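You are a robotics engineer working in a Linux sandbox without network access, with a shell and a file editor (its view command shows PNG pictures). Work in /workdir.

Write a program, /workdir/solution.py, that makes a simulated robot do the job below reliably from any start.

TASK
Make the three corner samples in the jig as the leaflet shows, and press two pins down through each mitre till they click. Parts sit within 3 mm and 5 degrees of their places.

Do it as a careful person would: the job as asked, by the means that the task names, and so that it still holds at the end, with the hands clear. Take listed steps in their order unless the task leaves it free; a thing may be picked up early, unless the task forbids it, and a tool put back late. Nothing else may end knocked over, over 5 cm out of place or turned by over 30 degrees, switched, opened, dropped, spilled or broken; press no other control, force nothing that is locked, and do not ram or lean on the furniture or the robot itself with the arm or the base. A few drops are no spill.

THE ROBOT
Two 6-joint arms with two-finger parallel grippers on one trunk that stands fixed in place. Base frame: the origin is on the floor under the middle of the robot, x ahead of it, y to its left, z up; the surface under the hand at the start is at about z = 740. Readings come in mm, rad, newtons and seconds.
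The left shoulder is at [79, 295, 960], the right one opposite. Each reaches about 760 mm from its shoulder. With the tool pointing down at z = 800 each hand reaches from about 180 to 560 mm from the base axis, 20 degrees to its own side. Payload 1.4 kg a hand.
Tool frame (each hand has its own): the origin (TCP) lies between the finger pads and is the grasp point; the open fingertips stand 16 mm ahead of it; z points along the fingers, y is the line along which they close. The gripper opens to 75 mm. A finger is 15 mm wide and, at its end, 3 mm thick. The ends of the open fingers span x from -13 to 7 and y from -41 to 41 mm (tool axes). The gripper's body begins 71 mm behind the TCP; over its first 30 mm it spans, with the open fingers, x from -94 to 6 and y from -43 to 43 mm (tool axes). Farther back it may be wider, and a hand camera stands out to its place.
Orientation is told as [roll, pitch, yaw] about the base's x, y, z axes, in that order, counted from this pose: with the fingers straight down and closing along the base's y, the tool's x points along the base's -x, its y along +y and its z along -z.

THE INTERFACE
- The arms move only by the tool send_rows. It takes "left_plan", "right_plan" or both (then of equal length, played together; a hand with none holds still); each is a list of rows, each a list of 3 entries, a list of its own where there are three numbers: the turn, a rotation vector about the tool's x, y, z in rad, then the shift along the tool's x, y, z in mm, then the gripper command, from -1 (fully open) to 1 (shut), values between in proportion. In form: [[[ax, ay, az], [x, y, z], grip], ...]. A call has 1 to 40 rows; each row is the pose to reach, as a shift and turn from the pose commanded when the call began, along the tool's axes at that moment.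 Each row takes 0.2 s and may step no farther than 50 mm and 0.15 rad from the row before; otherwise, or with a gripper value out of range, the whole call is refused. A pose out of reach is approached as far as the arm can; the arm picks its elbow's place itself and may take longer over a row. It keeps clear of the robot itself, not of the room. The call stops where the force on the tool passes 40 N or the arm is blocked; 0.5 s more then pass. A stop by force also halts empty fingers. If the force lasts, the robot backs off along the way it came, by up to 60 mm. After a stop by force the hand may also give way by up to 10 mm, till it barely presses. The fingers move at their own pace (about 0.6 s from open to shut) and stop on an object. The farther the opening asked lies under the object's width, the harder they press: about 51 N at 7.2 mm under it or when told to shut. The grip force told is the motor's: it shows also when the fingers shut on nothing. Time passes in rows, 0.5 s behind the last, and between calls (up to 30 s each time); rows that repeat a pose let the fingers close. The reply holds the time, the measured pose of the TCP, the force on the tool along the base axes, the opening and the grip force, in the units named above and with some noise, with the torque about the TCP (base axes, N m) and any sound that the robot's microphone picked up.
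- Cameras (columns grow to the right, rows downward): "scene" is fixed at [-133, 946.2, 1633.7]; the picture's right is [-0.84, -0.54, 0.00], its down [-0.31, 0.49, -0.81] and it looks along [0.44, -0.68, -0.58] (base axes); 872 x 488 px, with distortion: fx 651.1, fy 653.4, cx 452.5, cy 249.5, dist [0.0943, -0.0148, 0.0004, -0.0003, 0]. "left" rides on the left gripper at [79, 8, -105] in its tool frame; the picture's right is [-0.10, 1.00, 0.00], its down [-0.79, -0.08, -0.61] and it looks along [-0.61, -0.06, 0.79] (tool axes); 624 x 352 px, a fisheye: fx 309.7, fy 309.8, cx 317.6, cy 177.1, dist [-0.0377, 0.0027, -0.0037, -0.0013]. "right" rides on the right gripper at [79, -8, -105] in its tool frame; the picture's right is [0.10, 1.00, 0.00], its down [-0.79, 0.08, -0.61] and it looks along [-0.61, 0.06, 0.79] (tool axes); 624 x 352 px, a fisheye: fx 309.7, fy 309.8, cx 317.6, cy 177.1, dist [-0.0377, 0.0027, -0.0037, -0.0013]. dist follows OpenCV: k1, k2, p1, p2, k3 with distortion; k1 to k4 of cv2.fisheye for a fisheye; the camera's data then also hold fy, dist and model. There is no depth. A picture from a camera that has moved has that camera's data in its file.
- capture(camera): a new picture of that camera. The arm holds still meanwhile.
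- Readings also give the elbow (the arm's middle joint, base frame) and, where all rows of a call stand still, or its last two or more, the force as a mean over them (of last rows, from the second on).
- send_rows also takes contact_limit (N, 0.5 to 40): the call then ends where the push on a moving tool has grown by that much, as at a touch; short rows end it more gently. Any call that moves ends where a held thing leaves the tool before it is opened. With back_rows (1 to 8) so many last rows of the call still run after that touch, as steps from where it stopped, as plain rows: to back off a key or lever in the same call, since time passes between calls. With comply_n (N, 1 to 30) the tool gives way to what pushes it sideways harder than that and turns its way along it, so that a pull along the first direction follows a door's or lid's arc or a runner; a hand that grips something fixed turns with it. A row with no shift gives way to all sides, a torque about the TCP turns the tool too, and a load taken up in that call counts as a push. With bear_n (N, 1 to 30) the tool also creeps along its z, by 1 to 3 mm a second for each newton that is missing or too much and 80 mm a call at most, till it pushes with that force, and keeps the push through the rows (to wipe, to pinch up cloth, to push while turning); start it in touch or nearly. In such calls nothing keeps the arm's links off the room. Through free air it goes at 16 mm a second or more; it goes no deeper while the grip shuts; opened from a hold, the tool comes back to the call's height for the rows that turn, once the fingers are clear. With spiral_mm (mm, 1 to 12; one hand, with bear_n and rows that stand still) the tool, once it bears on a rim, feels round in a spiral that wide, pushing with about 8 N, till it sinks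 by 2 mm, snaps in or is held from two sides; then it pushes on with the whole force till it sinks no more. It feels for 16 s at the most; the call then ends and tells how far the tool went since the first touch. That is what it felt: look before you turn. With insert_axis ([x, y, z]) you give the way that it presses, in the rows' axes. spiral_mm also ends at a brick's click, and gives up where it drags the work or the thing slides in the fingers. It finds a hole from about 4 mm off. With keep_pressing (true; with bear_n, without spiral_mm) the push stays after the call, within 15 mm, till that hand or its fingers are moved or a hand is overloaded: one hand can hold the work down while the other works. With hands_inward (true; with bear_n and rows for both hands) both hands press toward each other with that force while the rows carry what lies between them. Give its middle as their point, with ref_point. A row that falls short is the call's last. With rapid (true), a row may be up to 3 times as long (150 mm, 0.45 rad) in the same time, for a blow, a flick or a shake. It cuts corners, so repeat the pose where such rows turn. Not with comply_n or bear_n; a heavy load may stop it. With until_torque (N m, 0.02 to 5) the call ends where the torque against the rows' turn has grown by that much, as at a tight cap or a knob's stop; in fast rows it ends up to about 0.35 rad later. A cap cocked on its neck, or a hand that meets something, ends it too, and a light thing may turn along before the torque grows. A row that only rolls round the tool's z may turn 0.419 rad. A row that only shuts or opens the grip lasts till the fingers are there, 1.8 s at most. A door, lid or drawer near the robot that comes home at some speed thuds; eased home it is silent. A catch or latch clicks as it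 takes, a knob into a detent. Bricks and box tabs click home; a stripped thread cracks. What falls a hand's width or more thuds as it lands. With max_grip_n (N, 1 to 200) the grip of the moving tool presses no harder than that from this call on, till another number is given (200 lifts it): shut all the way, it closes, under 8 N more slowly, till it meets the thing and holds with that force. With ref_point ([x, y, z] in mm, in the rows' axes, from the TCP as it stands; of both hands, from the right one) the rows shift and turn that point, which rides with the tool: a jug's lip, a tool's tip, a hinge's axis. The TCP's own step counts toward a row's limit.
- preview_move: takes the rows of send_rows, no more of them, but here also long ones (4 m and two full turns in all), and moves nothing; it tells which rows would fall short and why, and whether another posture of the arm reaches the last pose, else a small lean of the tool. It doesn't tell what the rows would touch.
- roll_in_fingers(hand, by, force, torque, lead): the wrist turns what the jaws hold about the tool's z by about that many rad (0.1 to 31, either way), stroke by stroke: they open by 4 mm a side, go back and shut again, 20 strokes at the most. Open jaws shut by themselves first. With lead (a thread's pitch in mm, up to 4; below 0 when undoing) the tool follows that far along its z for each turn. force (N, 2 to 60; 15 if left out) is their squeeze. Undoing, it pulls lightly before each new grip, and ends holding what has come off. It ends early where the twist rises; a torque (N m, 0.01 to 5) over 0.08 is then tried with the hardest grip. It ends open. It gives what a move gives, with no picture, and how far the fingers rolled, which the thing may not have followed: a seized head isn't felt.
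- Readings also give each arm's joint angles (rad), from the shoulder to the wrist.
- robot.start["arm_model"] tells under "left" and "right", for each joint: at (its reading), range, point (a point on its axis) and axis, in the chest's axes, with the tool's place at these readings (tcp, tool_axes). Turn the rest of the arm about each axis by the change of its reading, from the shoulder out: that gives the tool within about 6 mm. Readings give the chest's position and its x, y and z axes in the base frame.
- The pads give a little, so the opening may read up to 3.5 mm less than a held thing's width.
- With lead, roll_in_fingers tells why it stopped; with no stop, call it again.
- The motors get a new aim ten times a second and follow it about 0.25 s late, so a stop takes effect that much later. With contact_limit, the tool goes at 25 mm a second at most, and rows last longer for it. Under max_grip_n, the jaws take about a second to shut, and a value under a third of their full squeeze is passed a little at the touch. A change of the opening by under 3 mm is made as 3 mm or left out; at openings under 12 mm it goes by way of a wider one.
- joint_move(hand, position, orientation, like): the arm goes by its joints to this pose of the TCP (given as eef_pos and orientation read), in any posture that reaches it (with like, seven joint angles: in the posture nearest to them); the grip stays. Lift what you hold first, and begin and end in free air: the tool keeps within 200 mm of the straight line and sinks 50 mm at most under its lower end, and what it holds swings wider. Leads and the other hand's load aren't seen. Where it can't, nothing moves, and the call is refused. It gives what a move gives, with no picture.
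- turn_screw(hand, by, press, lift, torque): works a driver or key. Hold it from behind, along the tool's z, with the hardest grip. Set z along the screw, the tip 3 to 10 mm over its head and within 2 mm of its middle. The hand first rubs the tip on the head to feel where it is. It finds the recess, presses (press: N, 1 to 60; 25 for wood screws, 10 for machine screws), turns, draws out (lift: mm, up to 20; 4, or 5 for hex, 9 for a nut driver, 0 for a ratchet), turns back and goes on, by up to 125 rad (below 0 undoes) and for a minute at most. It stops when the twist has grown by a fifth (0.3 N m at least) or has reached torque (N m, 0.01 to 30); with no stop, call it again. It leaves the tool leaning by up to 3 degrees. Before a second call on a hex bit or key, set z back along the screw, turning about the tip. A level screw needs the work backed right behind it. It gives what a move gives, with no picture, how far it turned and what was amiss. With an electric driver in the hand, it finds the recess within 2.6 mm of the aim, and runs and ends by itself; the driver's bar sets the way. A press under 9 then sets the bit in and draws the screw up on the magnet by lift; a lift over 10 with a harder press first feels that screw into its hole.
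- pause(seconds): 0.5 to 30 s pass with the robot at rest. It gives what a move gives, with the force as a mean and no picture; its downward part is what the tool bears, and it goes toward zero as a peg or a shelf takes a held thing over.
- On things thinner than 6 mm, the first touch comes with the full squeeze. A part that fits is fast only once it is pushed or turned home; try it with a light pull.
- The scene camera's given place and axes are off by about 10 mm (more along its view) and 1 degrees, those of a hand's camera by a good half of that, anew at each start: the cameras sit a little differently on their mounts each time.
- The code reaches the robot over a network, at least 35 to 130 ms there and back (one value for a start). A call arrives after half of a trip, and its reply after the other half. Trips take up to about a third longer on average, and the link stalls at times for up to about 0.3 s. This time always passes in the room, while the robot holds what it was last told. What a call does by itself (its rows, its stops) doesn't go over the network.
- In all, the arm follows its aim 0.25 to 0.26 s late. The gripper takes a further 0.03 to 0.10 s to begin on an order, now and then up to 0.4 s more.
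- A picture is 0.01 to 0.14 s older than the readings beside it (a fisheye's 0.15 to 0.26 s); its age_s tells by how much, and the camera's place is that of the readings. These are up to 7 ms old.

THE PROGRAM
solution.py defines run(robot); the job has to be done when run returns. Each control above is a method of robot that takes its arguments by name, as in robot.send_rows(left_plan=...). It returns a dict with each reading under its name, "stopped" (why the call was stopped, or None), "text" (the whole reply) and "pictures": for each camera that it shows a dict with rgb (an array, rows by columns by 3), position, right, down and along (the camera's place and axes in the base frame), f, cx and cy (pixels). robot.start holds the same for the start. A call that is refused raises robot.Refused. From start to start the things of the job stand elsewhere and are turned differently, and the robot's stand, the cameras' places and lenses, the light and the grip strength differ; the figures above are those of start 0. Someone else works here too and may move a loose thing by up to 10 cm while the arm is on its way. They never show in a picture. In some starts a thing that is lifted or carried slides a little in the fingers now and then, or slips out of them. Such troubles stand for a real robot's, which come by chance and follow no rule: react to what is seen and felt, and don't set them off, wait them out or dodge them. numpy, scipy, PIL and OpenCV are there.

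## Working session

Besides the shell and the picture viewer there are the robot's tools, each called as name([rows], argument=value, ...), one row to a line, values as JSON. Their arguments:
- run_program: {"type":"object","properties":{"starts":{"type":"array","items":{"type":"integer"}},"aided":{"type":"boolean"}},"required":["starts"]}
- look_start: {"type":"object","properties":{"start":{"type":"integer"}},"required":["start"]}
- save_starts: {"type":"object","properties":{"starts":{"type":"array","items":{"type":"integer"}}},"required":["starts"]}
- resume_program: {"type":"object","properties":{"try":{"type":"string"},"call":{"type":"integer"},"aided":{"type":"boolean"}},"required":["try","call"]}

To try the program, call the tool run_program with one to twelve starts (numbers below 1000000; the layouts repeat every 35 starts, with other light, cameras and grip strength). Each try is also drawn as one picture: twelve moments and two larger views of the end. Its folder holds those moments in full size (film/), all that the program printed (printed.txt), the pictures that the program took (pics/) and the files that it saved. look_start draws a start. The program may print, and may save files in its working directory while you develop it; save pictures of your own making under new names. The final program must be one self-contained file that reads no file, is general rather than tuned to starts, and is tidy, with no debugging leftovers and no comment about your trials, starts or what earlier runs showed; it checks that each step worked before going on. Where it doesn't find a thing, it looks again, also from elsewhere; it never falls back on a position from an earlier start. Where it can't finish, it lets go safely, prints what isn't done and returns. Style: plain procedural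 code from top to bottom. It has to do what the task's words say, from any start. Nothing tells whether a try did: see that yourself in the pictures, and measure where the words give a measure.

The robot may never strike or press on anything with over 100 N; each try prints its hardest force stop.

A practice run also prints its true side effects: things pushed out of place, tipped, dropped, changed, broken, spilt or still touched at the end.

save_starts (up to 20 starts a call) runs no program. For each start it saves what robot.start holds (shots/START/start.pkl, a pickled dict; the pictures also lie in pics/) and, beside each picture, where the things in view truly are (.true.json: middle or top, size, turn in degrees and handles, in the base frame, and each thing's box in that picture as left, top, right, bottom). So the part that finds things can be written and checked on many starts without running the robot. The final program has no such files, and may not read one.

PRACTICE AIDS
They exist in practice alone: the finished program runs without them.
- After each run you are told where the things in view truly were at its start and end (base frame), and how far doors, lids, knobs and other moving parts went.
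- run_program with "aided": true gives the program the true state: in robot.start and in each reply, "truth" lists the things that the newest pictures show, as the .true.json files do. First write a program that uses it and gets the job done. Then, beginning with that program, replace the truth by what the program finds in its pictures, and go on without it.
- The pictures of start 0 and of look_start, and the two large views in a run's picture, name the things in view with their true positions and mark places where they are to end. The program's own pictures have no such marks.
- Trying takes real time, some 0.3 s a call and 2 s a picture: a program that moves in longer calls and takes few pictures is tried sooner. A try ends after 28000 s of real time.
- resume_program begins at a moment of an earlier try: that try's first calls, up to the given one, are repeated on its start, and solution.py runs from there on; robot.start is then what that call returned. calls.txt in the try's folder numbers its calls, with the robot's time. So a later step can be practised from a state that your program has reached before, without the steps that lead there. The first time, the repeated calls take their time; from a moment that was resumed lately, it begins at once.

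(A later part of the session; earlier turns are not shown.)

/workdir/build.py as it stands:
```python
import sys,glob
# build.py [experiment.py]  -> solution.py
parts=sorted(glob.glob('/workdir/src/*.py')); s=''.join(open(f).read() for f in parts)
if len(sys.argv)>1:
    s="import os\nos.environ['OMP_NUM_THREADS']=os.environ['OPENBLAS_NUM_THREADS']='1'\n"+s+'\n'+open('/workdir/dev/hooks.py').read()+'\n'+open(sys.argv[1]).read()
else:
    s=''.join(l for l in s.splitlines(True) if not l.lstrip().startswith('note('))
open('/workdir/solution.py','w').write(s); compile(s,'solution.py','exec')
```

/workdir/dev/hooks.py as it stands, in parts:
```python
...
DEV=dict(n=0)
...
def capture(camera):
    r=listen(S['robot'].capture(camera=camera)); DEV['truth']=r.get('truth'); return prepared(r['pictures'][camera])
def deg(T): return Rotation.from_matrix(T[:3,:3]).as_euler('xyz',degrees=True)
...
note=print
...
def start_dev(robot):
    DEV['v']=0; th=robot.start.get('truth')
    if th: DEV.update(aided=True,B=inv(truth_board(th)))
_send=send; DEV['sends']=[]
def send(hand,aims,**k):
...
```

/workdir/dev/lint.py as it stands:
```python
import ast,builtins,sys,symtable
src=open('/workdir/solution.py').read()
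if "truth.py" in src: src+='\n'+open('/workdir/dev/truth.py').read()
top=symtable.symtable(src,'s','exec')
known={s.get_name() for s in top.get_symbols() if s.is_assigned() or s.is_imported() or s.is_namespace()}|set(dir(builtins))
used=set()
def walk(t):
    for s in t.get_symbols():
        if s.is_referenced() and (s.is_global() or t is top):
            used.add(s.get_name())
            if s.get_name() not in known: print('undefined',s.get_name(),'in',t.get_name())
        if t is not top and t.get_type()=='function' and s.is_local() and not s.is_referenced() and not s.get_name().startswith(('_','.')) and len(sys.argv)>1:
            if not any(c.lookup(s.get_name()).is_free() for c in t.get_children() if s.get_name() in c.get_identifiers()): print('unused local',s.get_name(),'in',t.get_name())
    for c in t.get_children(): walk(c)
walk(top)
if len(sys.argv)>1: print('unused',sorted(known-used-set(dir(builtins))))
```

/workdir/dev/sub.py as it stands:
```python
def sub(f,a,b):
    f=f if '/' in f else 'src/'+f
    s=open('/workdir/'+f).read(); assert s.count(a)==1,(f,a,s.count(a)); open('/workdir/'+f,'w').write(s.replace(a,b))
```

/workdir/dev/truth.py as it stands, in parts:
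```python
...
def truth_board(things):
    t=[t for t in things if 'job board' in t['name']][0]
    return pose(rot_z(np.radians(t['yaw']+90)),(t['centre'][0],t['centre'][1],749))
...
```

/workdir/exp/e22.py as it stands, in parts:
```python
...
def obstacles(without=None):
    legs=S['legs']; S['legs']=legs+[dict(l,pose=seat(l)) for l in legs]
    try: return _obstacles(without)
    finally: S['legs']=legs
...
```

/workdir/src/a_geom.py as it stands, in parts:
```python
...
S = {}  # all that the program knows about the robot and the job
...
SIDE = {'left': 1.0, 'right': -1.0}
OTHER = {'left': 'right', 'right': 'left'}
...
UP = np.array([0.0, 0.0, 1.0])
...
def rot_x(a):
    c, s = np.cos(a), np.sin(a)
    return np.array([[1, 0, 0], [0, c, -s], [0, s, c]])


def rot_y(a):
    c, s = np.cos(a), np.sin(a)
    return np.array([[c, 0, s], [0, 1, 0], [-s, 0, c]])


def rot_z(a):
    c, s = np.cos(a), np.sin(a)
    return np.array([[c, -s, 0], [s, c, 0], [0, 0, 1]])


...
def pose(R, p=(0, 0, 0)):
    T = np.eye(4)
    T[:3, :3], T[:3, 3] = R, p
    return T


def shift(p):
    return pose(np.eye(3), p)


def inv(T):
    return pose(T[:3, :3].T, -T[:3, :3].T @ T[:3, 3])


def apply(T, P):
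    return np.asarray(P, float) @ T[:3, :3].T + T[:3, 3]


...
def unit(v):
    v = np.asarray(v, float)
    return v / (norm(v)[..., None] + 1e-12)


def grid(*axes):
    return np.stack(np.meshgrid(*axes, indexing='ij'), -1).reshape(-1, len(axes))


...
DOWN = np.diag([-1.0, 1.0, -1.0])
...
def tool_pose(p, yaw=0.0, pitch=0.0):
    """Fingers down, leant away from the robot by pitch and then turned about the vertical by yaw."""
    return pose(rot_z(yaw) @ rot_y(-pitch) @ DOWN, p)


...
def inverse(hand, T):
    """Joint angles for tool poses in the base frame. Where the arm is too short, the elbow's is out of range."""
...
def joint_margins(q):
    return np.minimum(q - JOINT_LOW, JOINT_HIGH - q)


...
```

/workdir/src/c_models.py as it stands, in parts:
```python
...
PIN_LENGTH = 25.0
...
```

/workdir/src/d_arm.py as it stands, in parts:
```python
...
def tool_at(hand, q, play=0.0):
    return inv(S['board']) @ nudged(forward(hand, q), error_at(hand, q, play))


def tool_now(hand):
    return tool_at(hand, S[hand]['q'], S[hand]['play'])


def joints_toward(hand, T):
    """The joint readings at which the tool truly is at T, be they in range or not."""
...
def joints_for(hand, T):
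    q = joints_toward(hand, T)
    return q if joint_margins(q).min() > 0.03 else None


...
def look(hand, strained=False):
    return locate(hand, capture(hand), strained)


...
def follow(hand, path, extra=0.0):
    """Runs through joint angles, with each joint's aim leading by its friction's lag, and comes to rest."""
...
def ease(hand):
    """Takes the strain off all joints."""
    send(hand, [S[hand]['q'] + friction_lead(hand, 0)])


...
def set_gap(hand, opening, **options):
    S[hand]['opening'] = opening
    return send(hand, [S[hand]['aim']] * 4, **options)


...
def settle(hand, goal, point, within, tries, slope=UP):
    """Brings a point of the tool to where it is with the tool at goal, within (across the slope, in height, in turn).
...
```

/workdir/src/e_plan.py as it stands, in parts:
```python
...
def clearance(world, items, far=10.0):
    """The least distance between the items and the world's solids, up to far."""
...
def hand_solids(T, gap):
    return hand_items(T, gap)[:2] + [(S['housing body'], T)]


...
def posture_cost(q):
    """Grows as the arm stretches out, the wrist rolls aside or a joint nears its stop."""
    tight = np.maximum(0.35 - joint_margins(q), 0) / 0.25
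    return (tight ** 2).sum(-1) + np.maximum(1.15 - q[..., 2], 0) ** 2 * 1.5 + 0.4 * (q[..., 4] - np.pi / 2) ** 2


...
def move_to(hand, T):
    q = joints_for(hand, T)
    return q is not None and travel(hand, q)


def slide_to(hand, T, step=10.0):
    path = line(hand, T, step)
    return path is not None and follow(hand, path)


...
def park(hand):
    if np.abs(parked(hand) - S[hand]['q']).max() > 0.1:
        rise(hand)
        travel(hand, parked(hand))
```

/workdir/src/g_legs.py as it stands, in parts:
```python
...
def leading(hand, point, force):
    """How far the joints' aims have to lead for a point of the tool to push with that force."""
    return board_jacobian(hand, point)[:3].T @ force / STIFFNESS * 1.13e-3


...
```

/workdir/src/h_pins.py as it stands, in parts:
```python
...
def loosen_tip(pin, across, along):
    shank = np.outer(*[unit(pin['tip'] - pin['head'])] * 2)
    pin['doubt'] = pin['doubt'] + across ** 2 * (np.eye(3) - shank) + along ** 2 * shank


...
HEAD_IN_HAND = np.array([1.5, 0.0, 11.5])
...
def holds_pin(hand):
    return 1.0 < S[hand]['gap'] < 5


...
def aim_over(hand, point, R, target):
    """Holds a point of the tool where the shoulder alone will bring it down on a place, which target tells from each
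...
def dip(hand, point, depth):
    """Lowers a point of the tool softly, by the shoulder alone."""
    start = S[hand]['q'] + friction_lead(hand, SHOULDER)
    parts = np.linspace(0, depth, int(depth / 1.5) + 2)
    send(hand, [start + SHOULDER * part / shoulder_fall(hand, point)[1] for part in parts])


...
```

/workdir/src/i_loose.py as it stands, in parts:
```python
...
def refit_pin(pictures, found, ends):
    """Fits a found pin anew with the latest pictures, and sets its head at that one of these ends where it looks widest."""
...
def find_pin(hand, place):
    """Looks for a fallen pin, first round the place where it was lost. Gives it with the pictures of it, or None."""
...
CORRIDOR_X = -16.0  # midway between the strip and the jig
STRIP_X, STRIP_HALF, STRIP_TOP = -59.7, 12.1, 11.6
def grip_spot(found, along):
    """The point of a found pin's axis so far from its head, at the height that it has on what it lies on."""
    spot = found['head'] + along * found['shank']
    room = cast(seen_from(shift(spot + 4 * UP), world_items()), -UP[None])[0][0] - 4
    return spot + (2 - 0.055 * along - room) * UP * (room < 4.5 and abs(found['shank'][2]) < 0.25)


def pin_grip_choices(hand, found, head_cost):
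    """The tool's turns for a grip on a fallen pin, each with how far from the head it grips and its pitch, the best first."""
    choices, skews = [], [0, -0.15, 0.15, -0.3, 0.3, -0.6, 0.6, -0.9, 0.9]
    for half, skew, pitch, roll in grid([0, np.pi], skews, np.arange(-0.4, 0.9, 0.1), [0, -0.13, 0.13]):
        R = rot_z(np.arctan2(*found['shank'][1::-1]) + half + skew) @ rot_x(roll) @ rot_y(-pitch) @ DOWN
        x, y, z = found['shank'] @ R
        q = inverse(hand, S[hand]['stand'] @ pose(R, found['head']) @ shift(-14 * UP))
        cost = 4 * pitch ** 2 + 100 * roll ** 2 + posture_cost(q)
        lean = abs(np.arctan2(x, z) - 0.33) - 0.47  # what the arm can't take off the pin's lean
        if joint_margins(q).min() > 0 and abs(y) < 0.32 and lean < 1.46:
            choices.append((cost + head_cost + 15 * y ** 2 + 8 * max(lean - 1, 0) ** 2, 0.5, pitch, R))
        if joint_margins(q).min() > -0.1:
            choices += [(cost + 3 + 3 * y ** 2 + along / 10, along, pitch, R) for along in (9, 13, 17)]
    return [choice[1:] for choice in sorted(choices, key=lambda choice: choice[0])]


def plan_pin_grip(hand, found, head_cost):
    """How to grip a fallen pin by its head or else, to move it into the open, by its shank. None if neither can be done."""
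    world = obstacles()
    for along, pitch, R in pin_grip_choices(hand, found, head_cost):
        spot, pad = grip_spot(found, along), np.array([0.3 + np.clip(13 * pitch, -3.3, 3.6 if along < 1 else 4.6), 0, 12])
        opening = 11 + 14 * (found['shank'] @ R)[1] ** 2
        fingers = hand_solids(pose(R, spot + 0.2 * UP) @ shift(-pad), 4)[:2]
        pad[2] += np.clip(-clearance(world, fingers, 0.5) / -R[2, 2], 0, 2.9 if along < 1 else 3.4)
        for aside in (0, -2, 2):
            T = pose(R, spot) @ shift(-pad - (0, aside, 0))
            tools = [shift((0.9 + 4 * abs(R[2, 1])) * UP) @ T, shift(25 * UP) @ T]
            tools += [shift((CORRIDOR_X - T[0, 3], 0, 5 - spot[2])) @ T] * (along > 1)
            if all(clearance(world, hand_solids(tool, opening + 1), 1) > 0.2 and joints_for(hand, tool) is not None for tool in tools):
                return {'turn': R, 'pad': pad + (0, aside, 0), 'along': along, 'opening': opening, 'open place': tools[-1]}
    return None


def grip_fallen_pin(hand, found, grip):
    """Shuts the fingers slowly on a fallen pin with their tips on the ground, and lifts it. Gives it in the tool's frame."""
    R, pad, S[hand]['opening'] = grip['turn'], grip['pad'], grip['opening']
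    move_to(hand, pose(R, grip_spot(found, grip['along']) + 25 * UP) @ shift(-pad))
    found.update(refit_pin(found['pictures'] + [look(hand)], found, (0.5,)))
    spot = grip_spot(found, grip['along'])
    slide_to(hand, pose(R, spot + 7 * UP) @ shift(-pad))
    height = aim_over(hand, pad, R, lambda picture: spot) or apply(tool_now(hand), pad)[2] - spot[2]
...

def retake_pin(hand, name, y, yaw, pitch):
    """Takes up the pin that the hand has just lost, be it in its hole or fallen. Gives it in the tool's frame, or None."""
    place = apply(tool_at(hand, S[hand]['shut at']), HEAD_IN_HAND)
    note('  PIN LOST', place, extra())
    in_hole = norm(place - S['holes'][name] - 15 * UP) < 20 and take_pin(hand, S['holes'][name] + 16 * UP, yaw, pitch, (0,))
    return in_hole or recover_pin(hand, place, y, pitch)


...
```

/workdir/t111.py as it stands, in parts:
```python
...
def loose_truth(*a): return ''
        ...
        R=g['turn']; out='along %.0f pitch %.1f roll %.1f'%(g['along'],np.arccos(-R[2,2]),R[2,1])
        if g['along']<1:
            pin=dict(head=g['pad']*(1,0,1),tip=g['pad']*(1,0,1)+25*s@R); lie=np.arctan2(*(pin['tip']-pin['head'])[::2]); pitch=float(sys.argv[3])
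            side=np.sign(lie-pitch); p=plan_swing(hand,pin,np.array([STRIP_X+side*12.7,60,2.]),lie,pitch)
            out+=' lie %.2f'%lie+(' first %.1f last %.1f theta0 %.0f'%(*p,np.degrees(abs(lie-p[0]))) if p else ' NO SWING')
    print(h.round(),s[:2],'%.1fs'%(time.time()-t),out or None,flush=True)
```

```bash
cd /workdir && cat > tmp/ed.py <<'EOF'
import sys; sys.path.insert(0,'dev')
from sub import sub
s=open('src/i_loose.py').read()
a=s.index("def pin_grip_choices("); b=s.index("def retake_pin(")
s=s[:a]+'''def pin_grip_choices(hand, found, head_cost):
    """The tool's turns for a grip on a fallen pin, each with how far from the head it grips and its pitch, the best first."""
    choices, skews = [], [0, -0.15, 0.15, -0.3, 0.3, -0.6, 0.6, -0.9, 0.9]
    for half, skew, pitch, roll in grid([0, np.pi], skews, np.arange(-0.4, 0.9, 0.1), [0, -0.13, 0.13]):
        R = rot_z(np.arctan2(*found['shank'][1::-1]) + half + skew) @ rot_x(roll) @ rot_y(-pitch) @ DOWN
        x, y, z = found['shank'] @ R
        q = inverse(hand, S[hand]['stand'] @ pose(R, found['head']) @ shift(-14 * UP))
        cost = 4 * pitch ** 2 + 100 * roll ** 2 + posture_cost(q)
        lean = abs(np.arctan2(x, z) - 0.33) - 0.47  # what the arm can't take off the pin's lean
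        if joint_margins(q).min() > 0 and abs(y) < 0.32 and lean < 1.46:
            choices.append((cost + head_cost + 15 * y ** 2 + 25 * max(lean - 0.9, 0) ** 2, 0.5, pitch, R))
        if joint_margins(q).min() > -0.1:
            choices += [(cost + 2 + 3 * y ** 2 + along / 10, along, pitch, R) for along in (9, 13, 17)]
    return [choice[1:] for choice in sorted(choices, key=lambda choice: choice[0])]


def fits(hand, world, T, opening):
    return clearance(world, hand_solids(T, opening), 1) > 0.2 and joints_for(hand, T) is not None


def open_place(hand, world, R, pad, shank, y):
    """The tool's pose for laying a pin that it holds by the shank into the open, along the strip if it can. Or None."""
    way = unit(np.cross(R[:, 1], UP) * (np.cross(R[:, 1], UP) @ shank))
    turns = np.arange(-3, 3.1, 0.25)
    ways = np.array([rot_z(turn) @ way for turn in turns])
    for turn in turns[np.argsort(0.1 * np.abs(turns) - np.abs(ways[:, 1]) - ways @ (0.2, 0.3 * SIDE[hand], 0))]:
        T = pose(rot_z(turn) @ R, (CORRIDOR_X, np.clip(y, -200, 200), 4)) @ shift(-pad)
        if fits(hand, world, T, 13) and fits(hand, world, shift(20 * UP) @ T, 13):
            return T
    return None


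def plan_pin_grip(hand, found, head_cost):
    """How to grip a fallen pin by its head or else, to move it into the open, by its shank. None if neither can be done."""
    world = obstacles()
    for along, pitch, R in pin_grip_choices(hand, found, head_cost):
        spot, pad = grip_spot(found, along), np.array([0.3 + np.clip(13 * pitch, -3.3, 3.6 if along < 1 else 4.6), 0, 12])
        fingers = hand_solids(pose(R, spot + 0.2 * UP) @ shift(-pad), 4)[:2]
        pad[2] += np.clip(-clearance(world, fingers, 0.5) / -R[2, 2], 0, 2.9 if along < 1 else 3.4)
        for opening, aside in ((11, 0), (11, -2), (11, 2), (7, -1), (7, 1))[:3 if along < 1 else 5]:
            opening += 14 * (found['shank'] @ R)[1] ** 2
            T = pose(R, spot) @ shift(-pad - (0, aside, 0))
            if all(fits(hand, world, shift(height * UP) @ T, opening + 1) for height in (0.9 + 4 * abs(R[2, 1]), 25)):
                place = open_place(hand, world, R, pad, found['shank'], spot[1]) if along > 1 else T
                if place is not None:
                    return {'turn': R, 'pad': pad + (0, aside, 0), 'along': along, 'opening': opening, 'open place': place}
    return None


def grip_fallen_pin(hand, found, grip):
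    """Shuts the fingers slowly on a fallen pin with their tips on the ground, and lifts it. Gives it in the tool's frame."""
    R, pad, S[hand]['opening'] = grip['turn'], grip['pad'], grip['opening']
    move_to(hand, pose(R, grip_spot(found, grip['along']) + 25 * UP) @ shift(-pad))
    found.update(refit_pin(found['pictures'] + [look(hand)], found, (0.5,)))
    spot = grip_spot(found, grip['along'])
    slide_to(hand, pose(R, spot + 7 * UP) @ shift(-pad))
    height = aim_over(hand, pad, R, lambda picture: spot) or apply(tool_now(hand), pad)[2] - spot[2]
    dip(hand, pad, height + (5 if pad[2] > 12.5 else 0))
    if grip['opening'] > 10:
        set_gap(hand, 7.0)
    tool = look(hand, True)['tool']
    note('   down', DEV['n'], apply(tool, pad) - spot, pad, S[hand]['gap'], S[hand]['force'], loose_truth(found))
    for force in (7, 200):
        set_gap(hand, 0.0, max_grip_n=force)
    head, shank = apply(inv(tool), spot) * (1, 0, 1), found['shank'] @ tool[:3, :3]
    note('   shut', S[hand]['gap'], S['reply'][hand + '_finger_force'], head, shank)
    ease(hand)
    slide_to(hand, shift(20 * UP) @ tool_now(hand), 5)
    return {'head': head, 'tip': head + PIN_LENGTH * shank, 'doubt': np.zeros((3, 3))}


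def leaning_pose(pin, foot, lean, pitch, length=PIN_LENGTH):
    """The pose of a pitched tool whose pin leans away from the robot over a foot."""
    head = foot + (length * np.sin(lean), 0, max(PIN_LENGTH * np.cos(lean), 4.5))
    return tool_pose(head, 0, pitch) @ shift(-pin['head'])


def plan_swing(hand, pin, foot, lie, pitch):
    """The pin's first lean and the tool's first and last pitch for standing it up over a foot, or None."""
    world, pitches, side = obstacles(), grid(np.arange(-0.4, 0.85, 0.1), np.arange(0, 0.95, 0.1)), np.sign(lie - pitch)
    for first, last in pitches[np.argsort(np.abs(lie - pitches[:, 0]) + 2 * np.abs(pitch - pitches[:, 1]))]:
        lean = side * max(side * (lie - first), 1.05)  # the board flattens a steeper pin, so that its tip is sure to be low
        tools = [leaning_pose(pin, foot, *state) for state in ((lean, first, 29), (lean, first), (0.5 * side, first), (0, last))]
        tools.append(shift((-30 * max(side, 0), 0, 30)) @ tools[2])  # where the arm aims to push
        if all(fits(hand, world, shift(-1.3 * UP) @ T, 3) for T in tools):
            return lean, first, last
    return None


def stand_pin(hand, pin, y, pitch):
    """Turns a pin between the pads till it hangs straight down from a tool of about that pitch.

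    Its tip is set against the strip's side, and its head is pushed up over the tip, step by step.
    """
    lie = np.arctan2(*(pin['tip'] - pin['head'])[::2])
    side = np.sign(lie - pitch)
    foot = np.array([STRIP_X + side * (STRIP_HALF + 0.6), y, 2.0])
    plan = abs(lie - pitch) > 0.15 and plan_swing(hand, pin, foot, lie, pitch)
    if not plan:
        return
    (lean, now, last), push, went = plan, 0.0, True
    move_to(hand, shift(20 * UP) @ leaning_pose(pin, foot, lean, now, 29))
    look(hand)
    slide_to(hand, leaning_pose(pin, foot, lean, now, 29), 5)
    settle(hand, leaning_pose(pin, foot, lean, now, 26), pin['head'], (1.5, 1, 0.03), 4)
    note('   swing', DEV['n'], 'lie %.2f first %.2f last %.2f' % (lie, now, last), loose_truth(None, tool_now(hand), pin))
    for step in range(16):
        before, goal = lean, side * max(side * lean - 0.22 * (step > 0), 0)
        now += np.clip(last - now, -0.2, 0.2) * (abs(lean) < 0.6 or not went)
        force = np.array([-np.clip(3.5 * np.sin(goal) + side * push, -8, 8), 0, 0])
        went = follow(hand, [joints_toward(hand, leaning_pose(pin, foot, goal, now))] * 2, leading(hand, pin['head'], force))
        tool = look(hand, True)['tool']
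        away = np.clip(side * (apply(tool, pin['head'])[0] - foot[0]) / (PIN_LENGTH - 0.7), -1, 1)
        lean = side * min(np.arcsin(away), side * before + 0.08, 1.45)
        note('    lean %.2f pitch %.2f' % (lean, now), force[0].round(1), apply(tool, pin['head']) - foot, S[hand]['force'], S[hand]['gap'], loose_truth(None, tool, pin)[:30])
        if side * lean < 0.1 and abs(last - now) < 0.01 or not holds_pin(hand):
            break
        push = push + 1 if step and side * (before - lean) < 0.06 and side * lean > 0.1 else 0.6 * push
    across = (pin['tip'] - pin['head'])[1] / 2
    lean *= 1.8 if side * lean < 0 else 1  # past upright it turns about the strip's edge
    way = np.array([-np.sin(lean), 0, -np.cos(lean)]) @ tool[:3, :3] * (1, 0, 1)
    pin['tip'] = pin['head'] + (0, across, 0) + np.sqrt(PIN_LENGTH ** 2 - across ** 2) * unit(way)
    note('   swung', DEV['n'], loose_truth(None, tool, pin))
    ease(hand)
    slide_to(hand, shift((4 * side, 0, 20)) @ tool_now(hand), 5)


def recover_pin(hand, place, y, pitch):
    """Finds a pin that was lost over a place and takes it up by its head. Gives it in the tool's frame, or None."""
    moved = missed = False
    for _ in range(8):
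        found = find_pin(hand, place)
        grip = found and plan_pin_grip(hand, found, -5 if moved else 6 * (missed or not found['sure']))
        note('  fallen', found and (found['head'], found['shank']), grip and (grip['along'], grip['pad'], grip['turn'][:, 2], grip['turn'][:, 1]))
        if grip is None:
            return None
        park(OTHER[hand])
        pin, moved = grip_fallen_pin(hand, found, grip), grip['along'] > 1
        if moved:
            move_to(hand, shift(20 * UP) @ grip['open place'])
            look(hand)
            slide_to(hand, grip['open place'], 5)
            set_gap(hand, 12.0)
            slide_to(hand, shift(20 * UP) @ tool_now(hand))
        elif holds_pin(hand):
            stand_pin(hand, pin, y, pitch)
            if holds_pin(hand):
                loosen_tip(pin, 2, 0.7)
                return pin
        place, missed = apply(tool_at(hand, S[hand]['shut at']), HEAD_IN_HAND), not moved
    return None


'''+s[b:]
open('src/i_loose.py','w').write(s)
s=open('t111.py').read()
s=s.replace("' first %.1f last %.1f theta0 %.0f'%(*p,np.degrees(abs(lie-p[0])))","' lean %.1f first %.1f last %.1f'%p").replace("        if g['along']<1:","        if g['along']>1: out+=' -> y axis %s'%g['open place'][:2,1]\n        if g['along']<1:")
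open('t111.py','w').write(s)
EOF
python tmp/ed.py; python build.py exp/e22.py; python dev/lint.py; (python t111.py 264 26 0.2 > tmp/a.txt &  python t111.py 265 26 0.6 > tmp/b.txt; wait); sed -E 's/ +/ /g; s/\[ /[/g' tmp/a.txt tmp/b.txt | awk 'NR%2==1'; cat exp/full.py
```

```text
[380. -86. 749.]
[-63. 125. 1.] [-0.39 0.92] 0.3s along 0 pitch 0.2 roll -0.1 lie 1.77 lean 1.3 first 0.5 last 0.2
[34. -11. 13.] [-0.4 0.92] 5.4s along 9 pitch 0.8 roll 0.0 -> y axis [1. 0.06]
[-43. 72. 13.] [-0.65 0.76] 0.2s along 0 pitch 0.0 roll 0.0 lie 1.57 lean 1.1 first 0.5 last 0.2
[-14. 158. 1.] [0.74 -0.67] 0.1s along 0 pitch 0.6 roll 0.0 lie -0.97 lean -1.1 first -0.2 last 0.2
[-7. 28. 1.] [0.77 -0.64] 0.1s along 0 pitch 0.7 roll 0.0 lie -0.87 lean -1.1 first -0.2 last 0.2
[-43. 43. 1.] [0.9 0.43] 1.5s along 9 pitch 0.4 roll 0.0 -> y axis [1. 0.02]
[26. 106. 13.] [-0.14 -0.99] 3.0s along 9 pitch 0.4 roll 0.0 -> y axis [1. 0.01]
[-23. 25. 1.] [-0.32 -0.95] 0.1s along 0 pitch 0.4 roll 0.0 lie -1.17 lean -1.1 first -0.2 last 0.2
[-37. 50. 13.] [-0.93 0.36] 0.2s along 0 pitch 0.3 roll 0.0 lie 1.87 lean 1.4 first 0.5 last 0.2
[-11. 71. 1.] [-0.96 0.28] 1.2s along 9 pitch 0.4 roll 0.0 -> y axis [1. 0.09]
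[532. -34. 749.]
[-63. 125. 1.] [-0.39 0.92] 0.2s along 0 pitch 0.2 roll -0.1 lie 1.77 lean 1.1 first 0.8 last 0.6
[34. -11. 13.] [-0.4 0.92] 1.5s along 9 pitch 0.8 roll 0.0 -> y axis [1. 0.06]
[-43. 72. 13.] [-0.65 0.76] 0.2s along 0 pitch 0.3 roll -0.1 lie 1.87 lean 1.1 first 0.8 last 0.6
[-14. 158. 1.] [0.74 -0.67] 0.1s along 0 pitch 0.6 roll 0.0 lie -0.97 lean -1.1 first -0.0 last 0.6
[-7. 28. 1.] [0.77 -0.64] 0.2s along 0 pitch 0.7 roll 0.0 lie -0.87 lean -1.1 first -0.0 last 0.6
[-43. 43. 1.] [0.9 0.43] 0.7s along 9 pitch 0.4 roll 0.0 -> y axis [1. 0.02]
[26. 106. 13.] [-0.14 -0.99] 1.1s along 9 pitch 0.4 roll 0.0 -> y axis [0.88 -0.47]
[-23. 25. 1.] [-0.32 -0.95] 0.2s along 0 pitch 0.5 roll 0.0 lie -1.07 lean -1.1 first -0.0 last 0.6
[-37. 50. 13.] [-0.93 0.36] 0.1s along 0 pitch 0.3 roll 0.0 lie 1.87 lean 1.1 first 0.8 last 0.6
[-11. 71. 1.] [-0.96 0.28] 0.5s along 9 pitch 0.4 roll 0.0 -> y axis [1. 0.09]
_run=run
def run(robot):
    start_dev(robot); t=time.time()
    try: _run(robot)
    finally:
        save_state(); save_sends(); _print('seated',[int(l['seated']) for l in S['legs']],'pinned',len(S['pinned']),'t %.0f'%S['reply']['clock'],'pics',DEV['n'],'cpu %.0f real %.0f'%(time.process_time(),time.time()-t))
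```

```bash
cd /workdir && cat > tmp/ed.py <<'EOF'
import sys; sys.path.insert(0,'dev')
from sub import sub
sub('dev/hooks.py',"""    DEV['v']=0; th=robot.start.get('truth')
    if th: DEV.update(aided=True,B=inv(truth_board(th)))
""","""    DEV['v']=0; dev_board(robot.start.get('truth'))
def dev_board(th):
    if th and 'B' not in DEV and any('board' in t['name'] for t in th): DEV.update(aided=True,B=inv(truth_board(th)))
""")
sub('dev/hooks.py',"DEV['truth']=r.get('truth'); return","DEV['truth']=r.get('truth'); dev_board(DEV['truth'])\n    if r['clock']>DEV.get('cap',1e9): raise SystemExit('time cap')\n    return")
EOF
python tmp/ed.py; cat > exp/e23.py <<'EOF'
# whole job, with the last pin let go once
exec(open('/workdir/exp/full.py').read())
DEV['cap']=2150
_land,_see_tip=land,see_tip
def let_go(hand,how):
    DEV['dropped']=True; note('FORCED DROP',how,'t %.0f'%S['reply']['clock']); set_gap(hand,9.0); set_gap(hand,0.0)
def kind(): return int(abs(S['robot'].start['left_eef_pos'][0]*10))%3
def due(): return len(S['pinned'])==5 and not DEV.get('dropped') and S['reply']['clock']<1650
def land(hand,point,name,height,level):
    if due() and level==0 and kind()==0:
        slide_to(hand,shift((-3,1,0))@tool_now(hand)); p=_land(hand,point,name,height,level); let_go(hand,'on top'); return p
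    p=_land(hand,point,name,height,level)
    if due() and level==0 and kind()==1 and p[2]<-1.3: let_go(hand,'in hole')
    return p
def see_tip(hand,pin,picture):
    r=_see_tip(hand,pin,picture)
    if due() and kind()==2: let_go(hand,'inspect')
    return r
EOF
sed -i "s|^exec(open('/workdir/exp/full.py').read())||" exp/e23.py; cat exp/full.py exp/e23.py > tmp/x.py; mv tmp/x.py exp/e23.py; python build.py exp/e23.py; python dev/lint.py; cat dev/truth.py | head -20
```

```text
import json,pickle
def truth_legs(things,board):
    """leg dicts from a truth list (colours by order, fallen legs guessed)"""
    legs=[]; n={'upright':0,'lying':0}
    for t in things:
        if 'sample leg' not in t['name']: continue
        kind=t['name'].split()[0]; colour=('black','grey','red')[n[kind]%3]; n[kind]+=1
        R=rot_z(np.radians(t['yaw']+90))
        if t['tilt']>5: R=R@rot_y(np.radians(t['tilt']))
        T=inv(board)@pose(R,t['centre'])
        legs.append({'kind':kind,'colour':colour,'body':S['leg body'][kind,colour],'pose':T})
    return legs
def truth_board(things):
    t=[t for t in things if 'job board' in t['name']][0]
    return pose(rot_z(np.radians(t['yaw']+90)),(t['centre'][0],t['centre'][1],749))
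def all_truth(s):
    out=json.load(open(f'/workdir/shots/{s}/pics/000_scene.true.json'))['things']
    for c in ('left','right'):
        for t in json.load(open(f'/workdir/shots/{s}/pics/000_{c}.true.json'))['things']:
            if not any(u['name']==t['name'] and u['centre']==t['centre'] for u in out): out.append(t)
```

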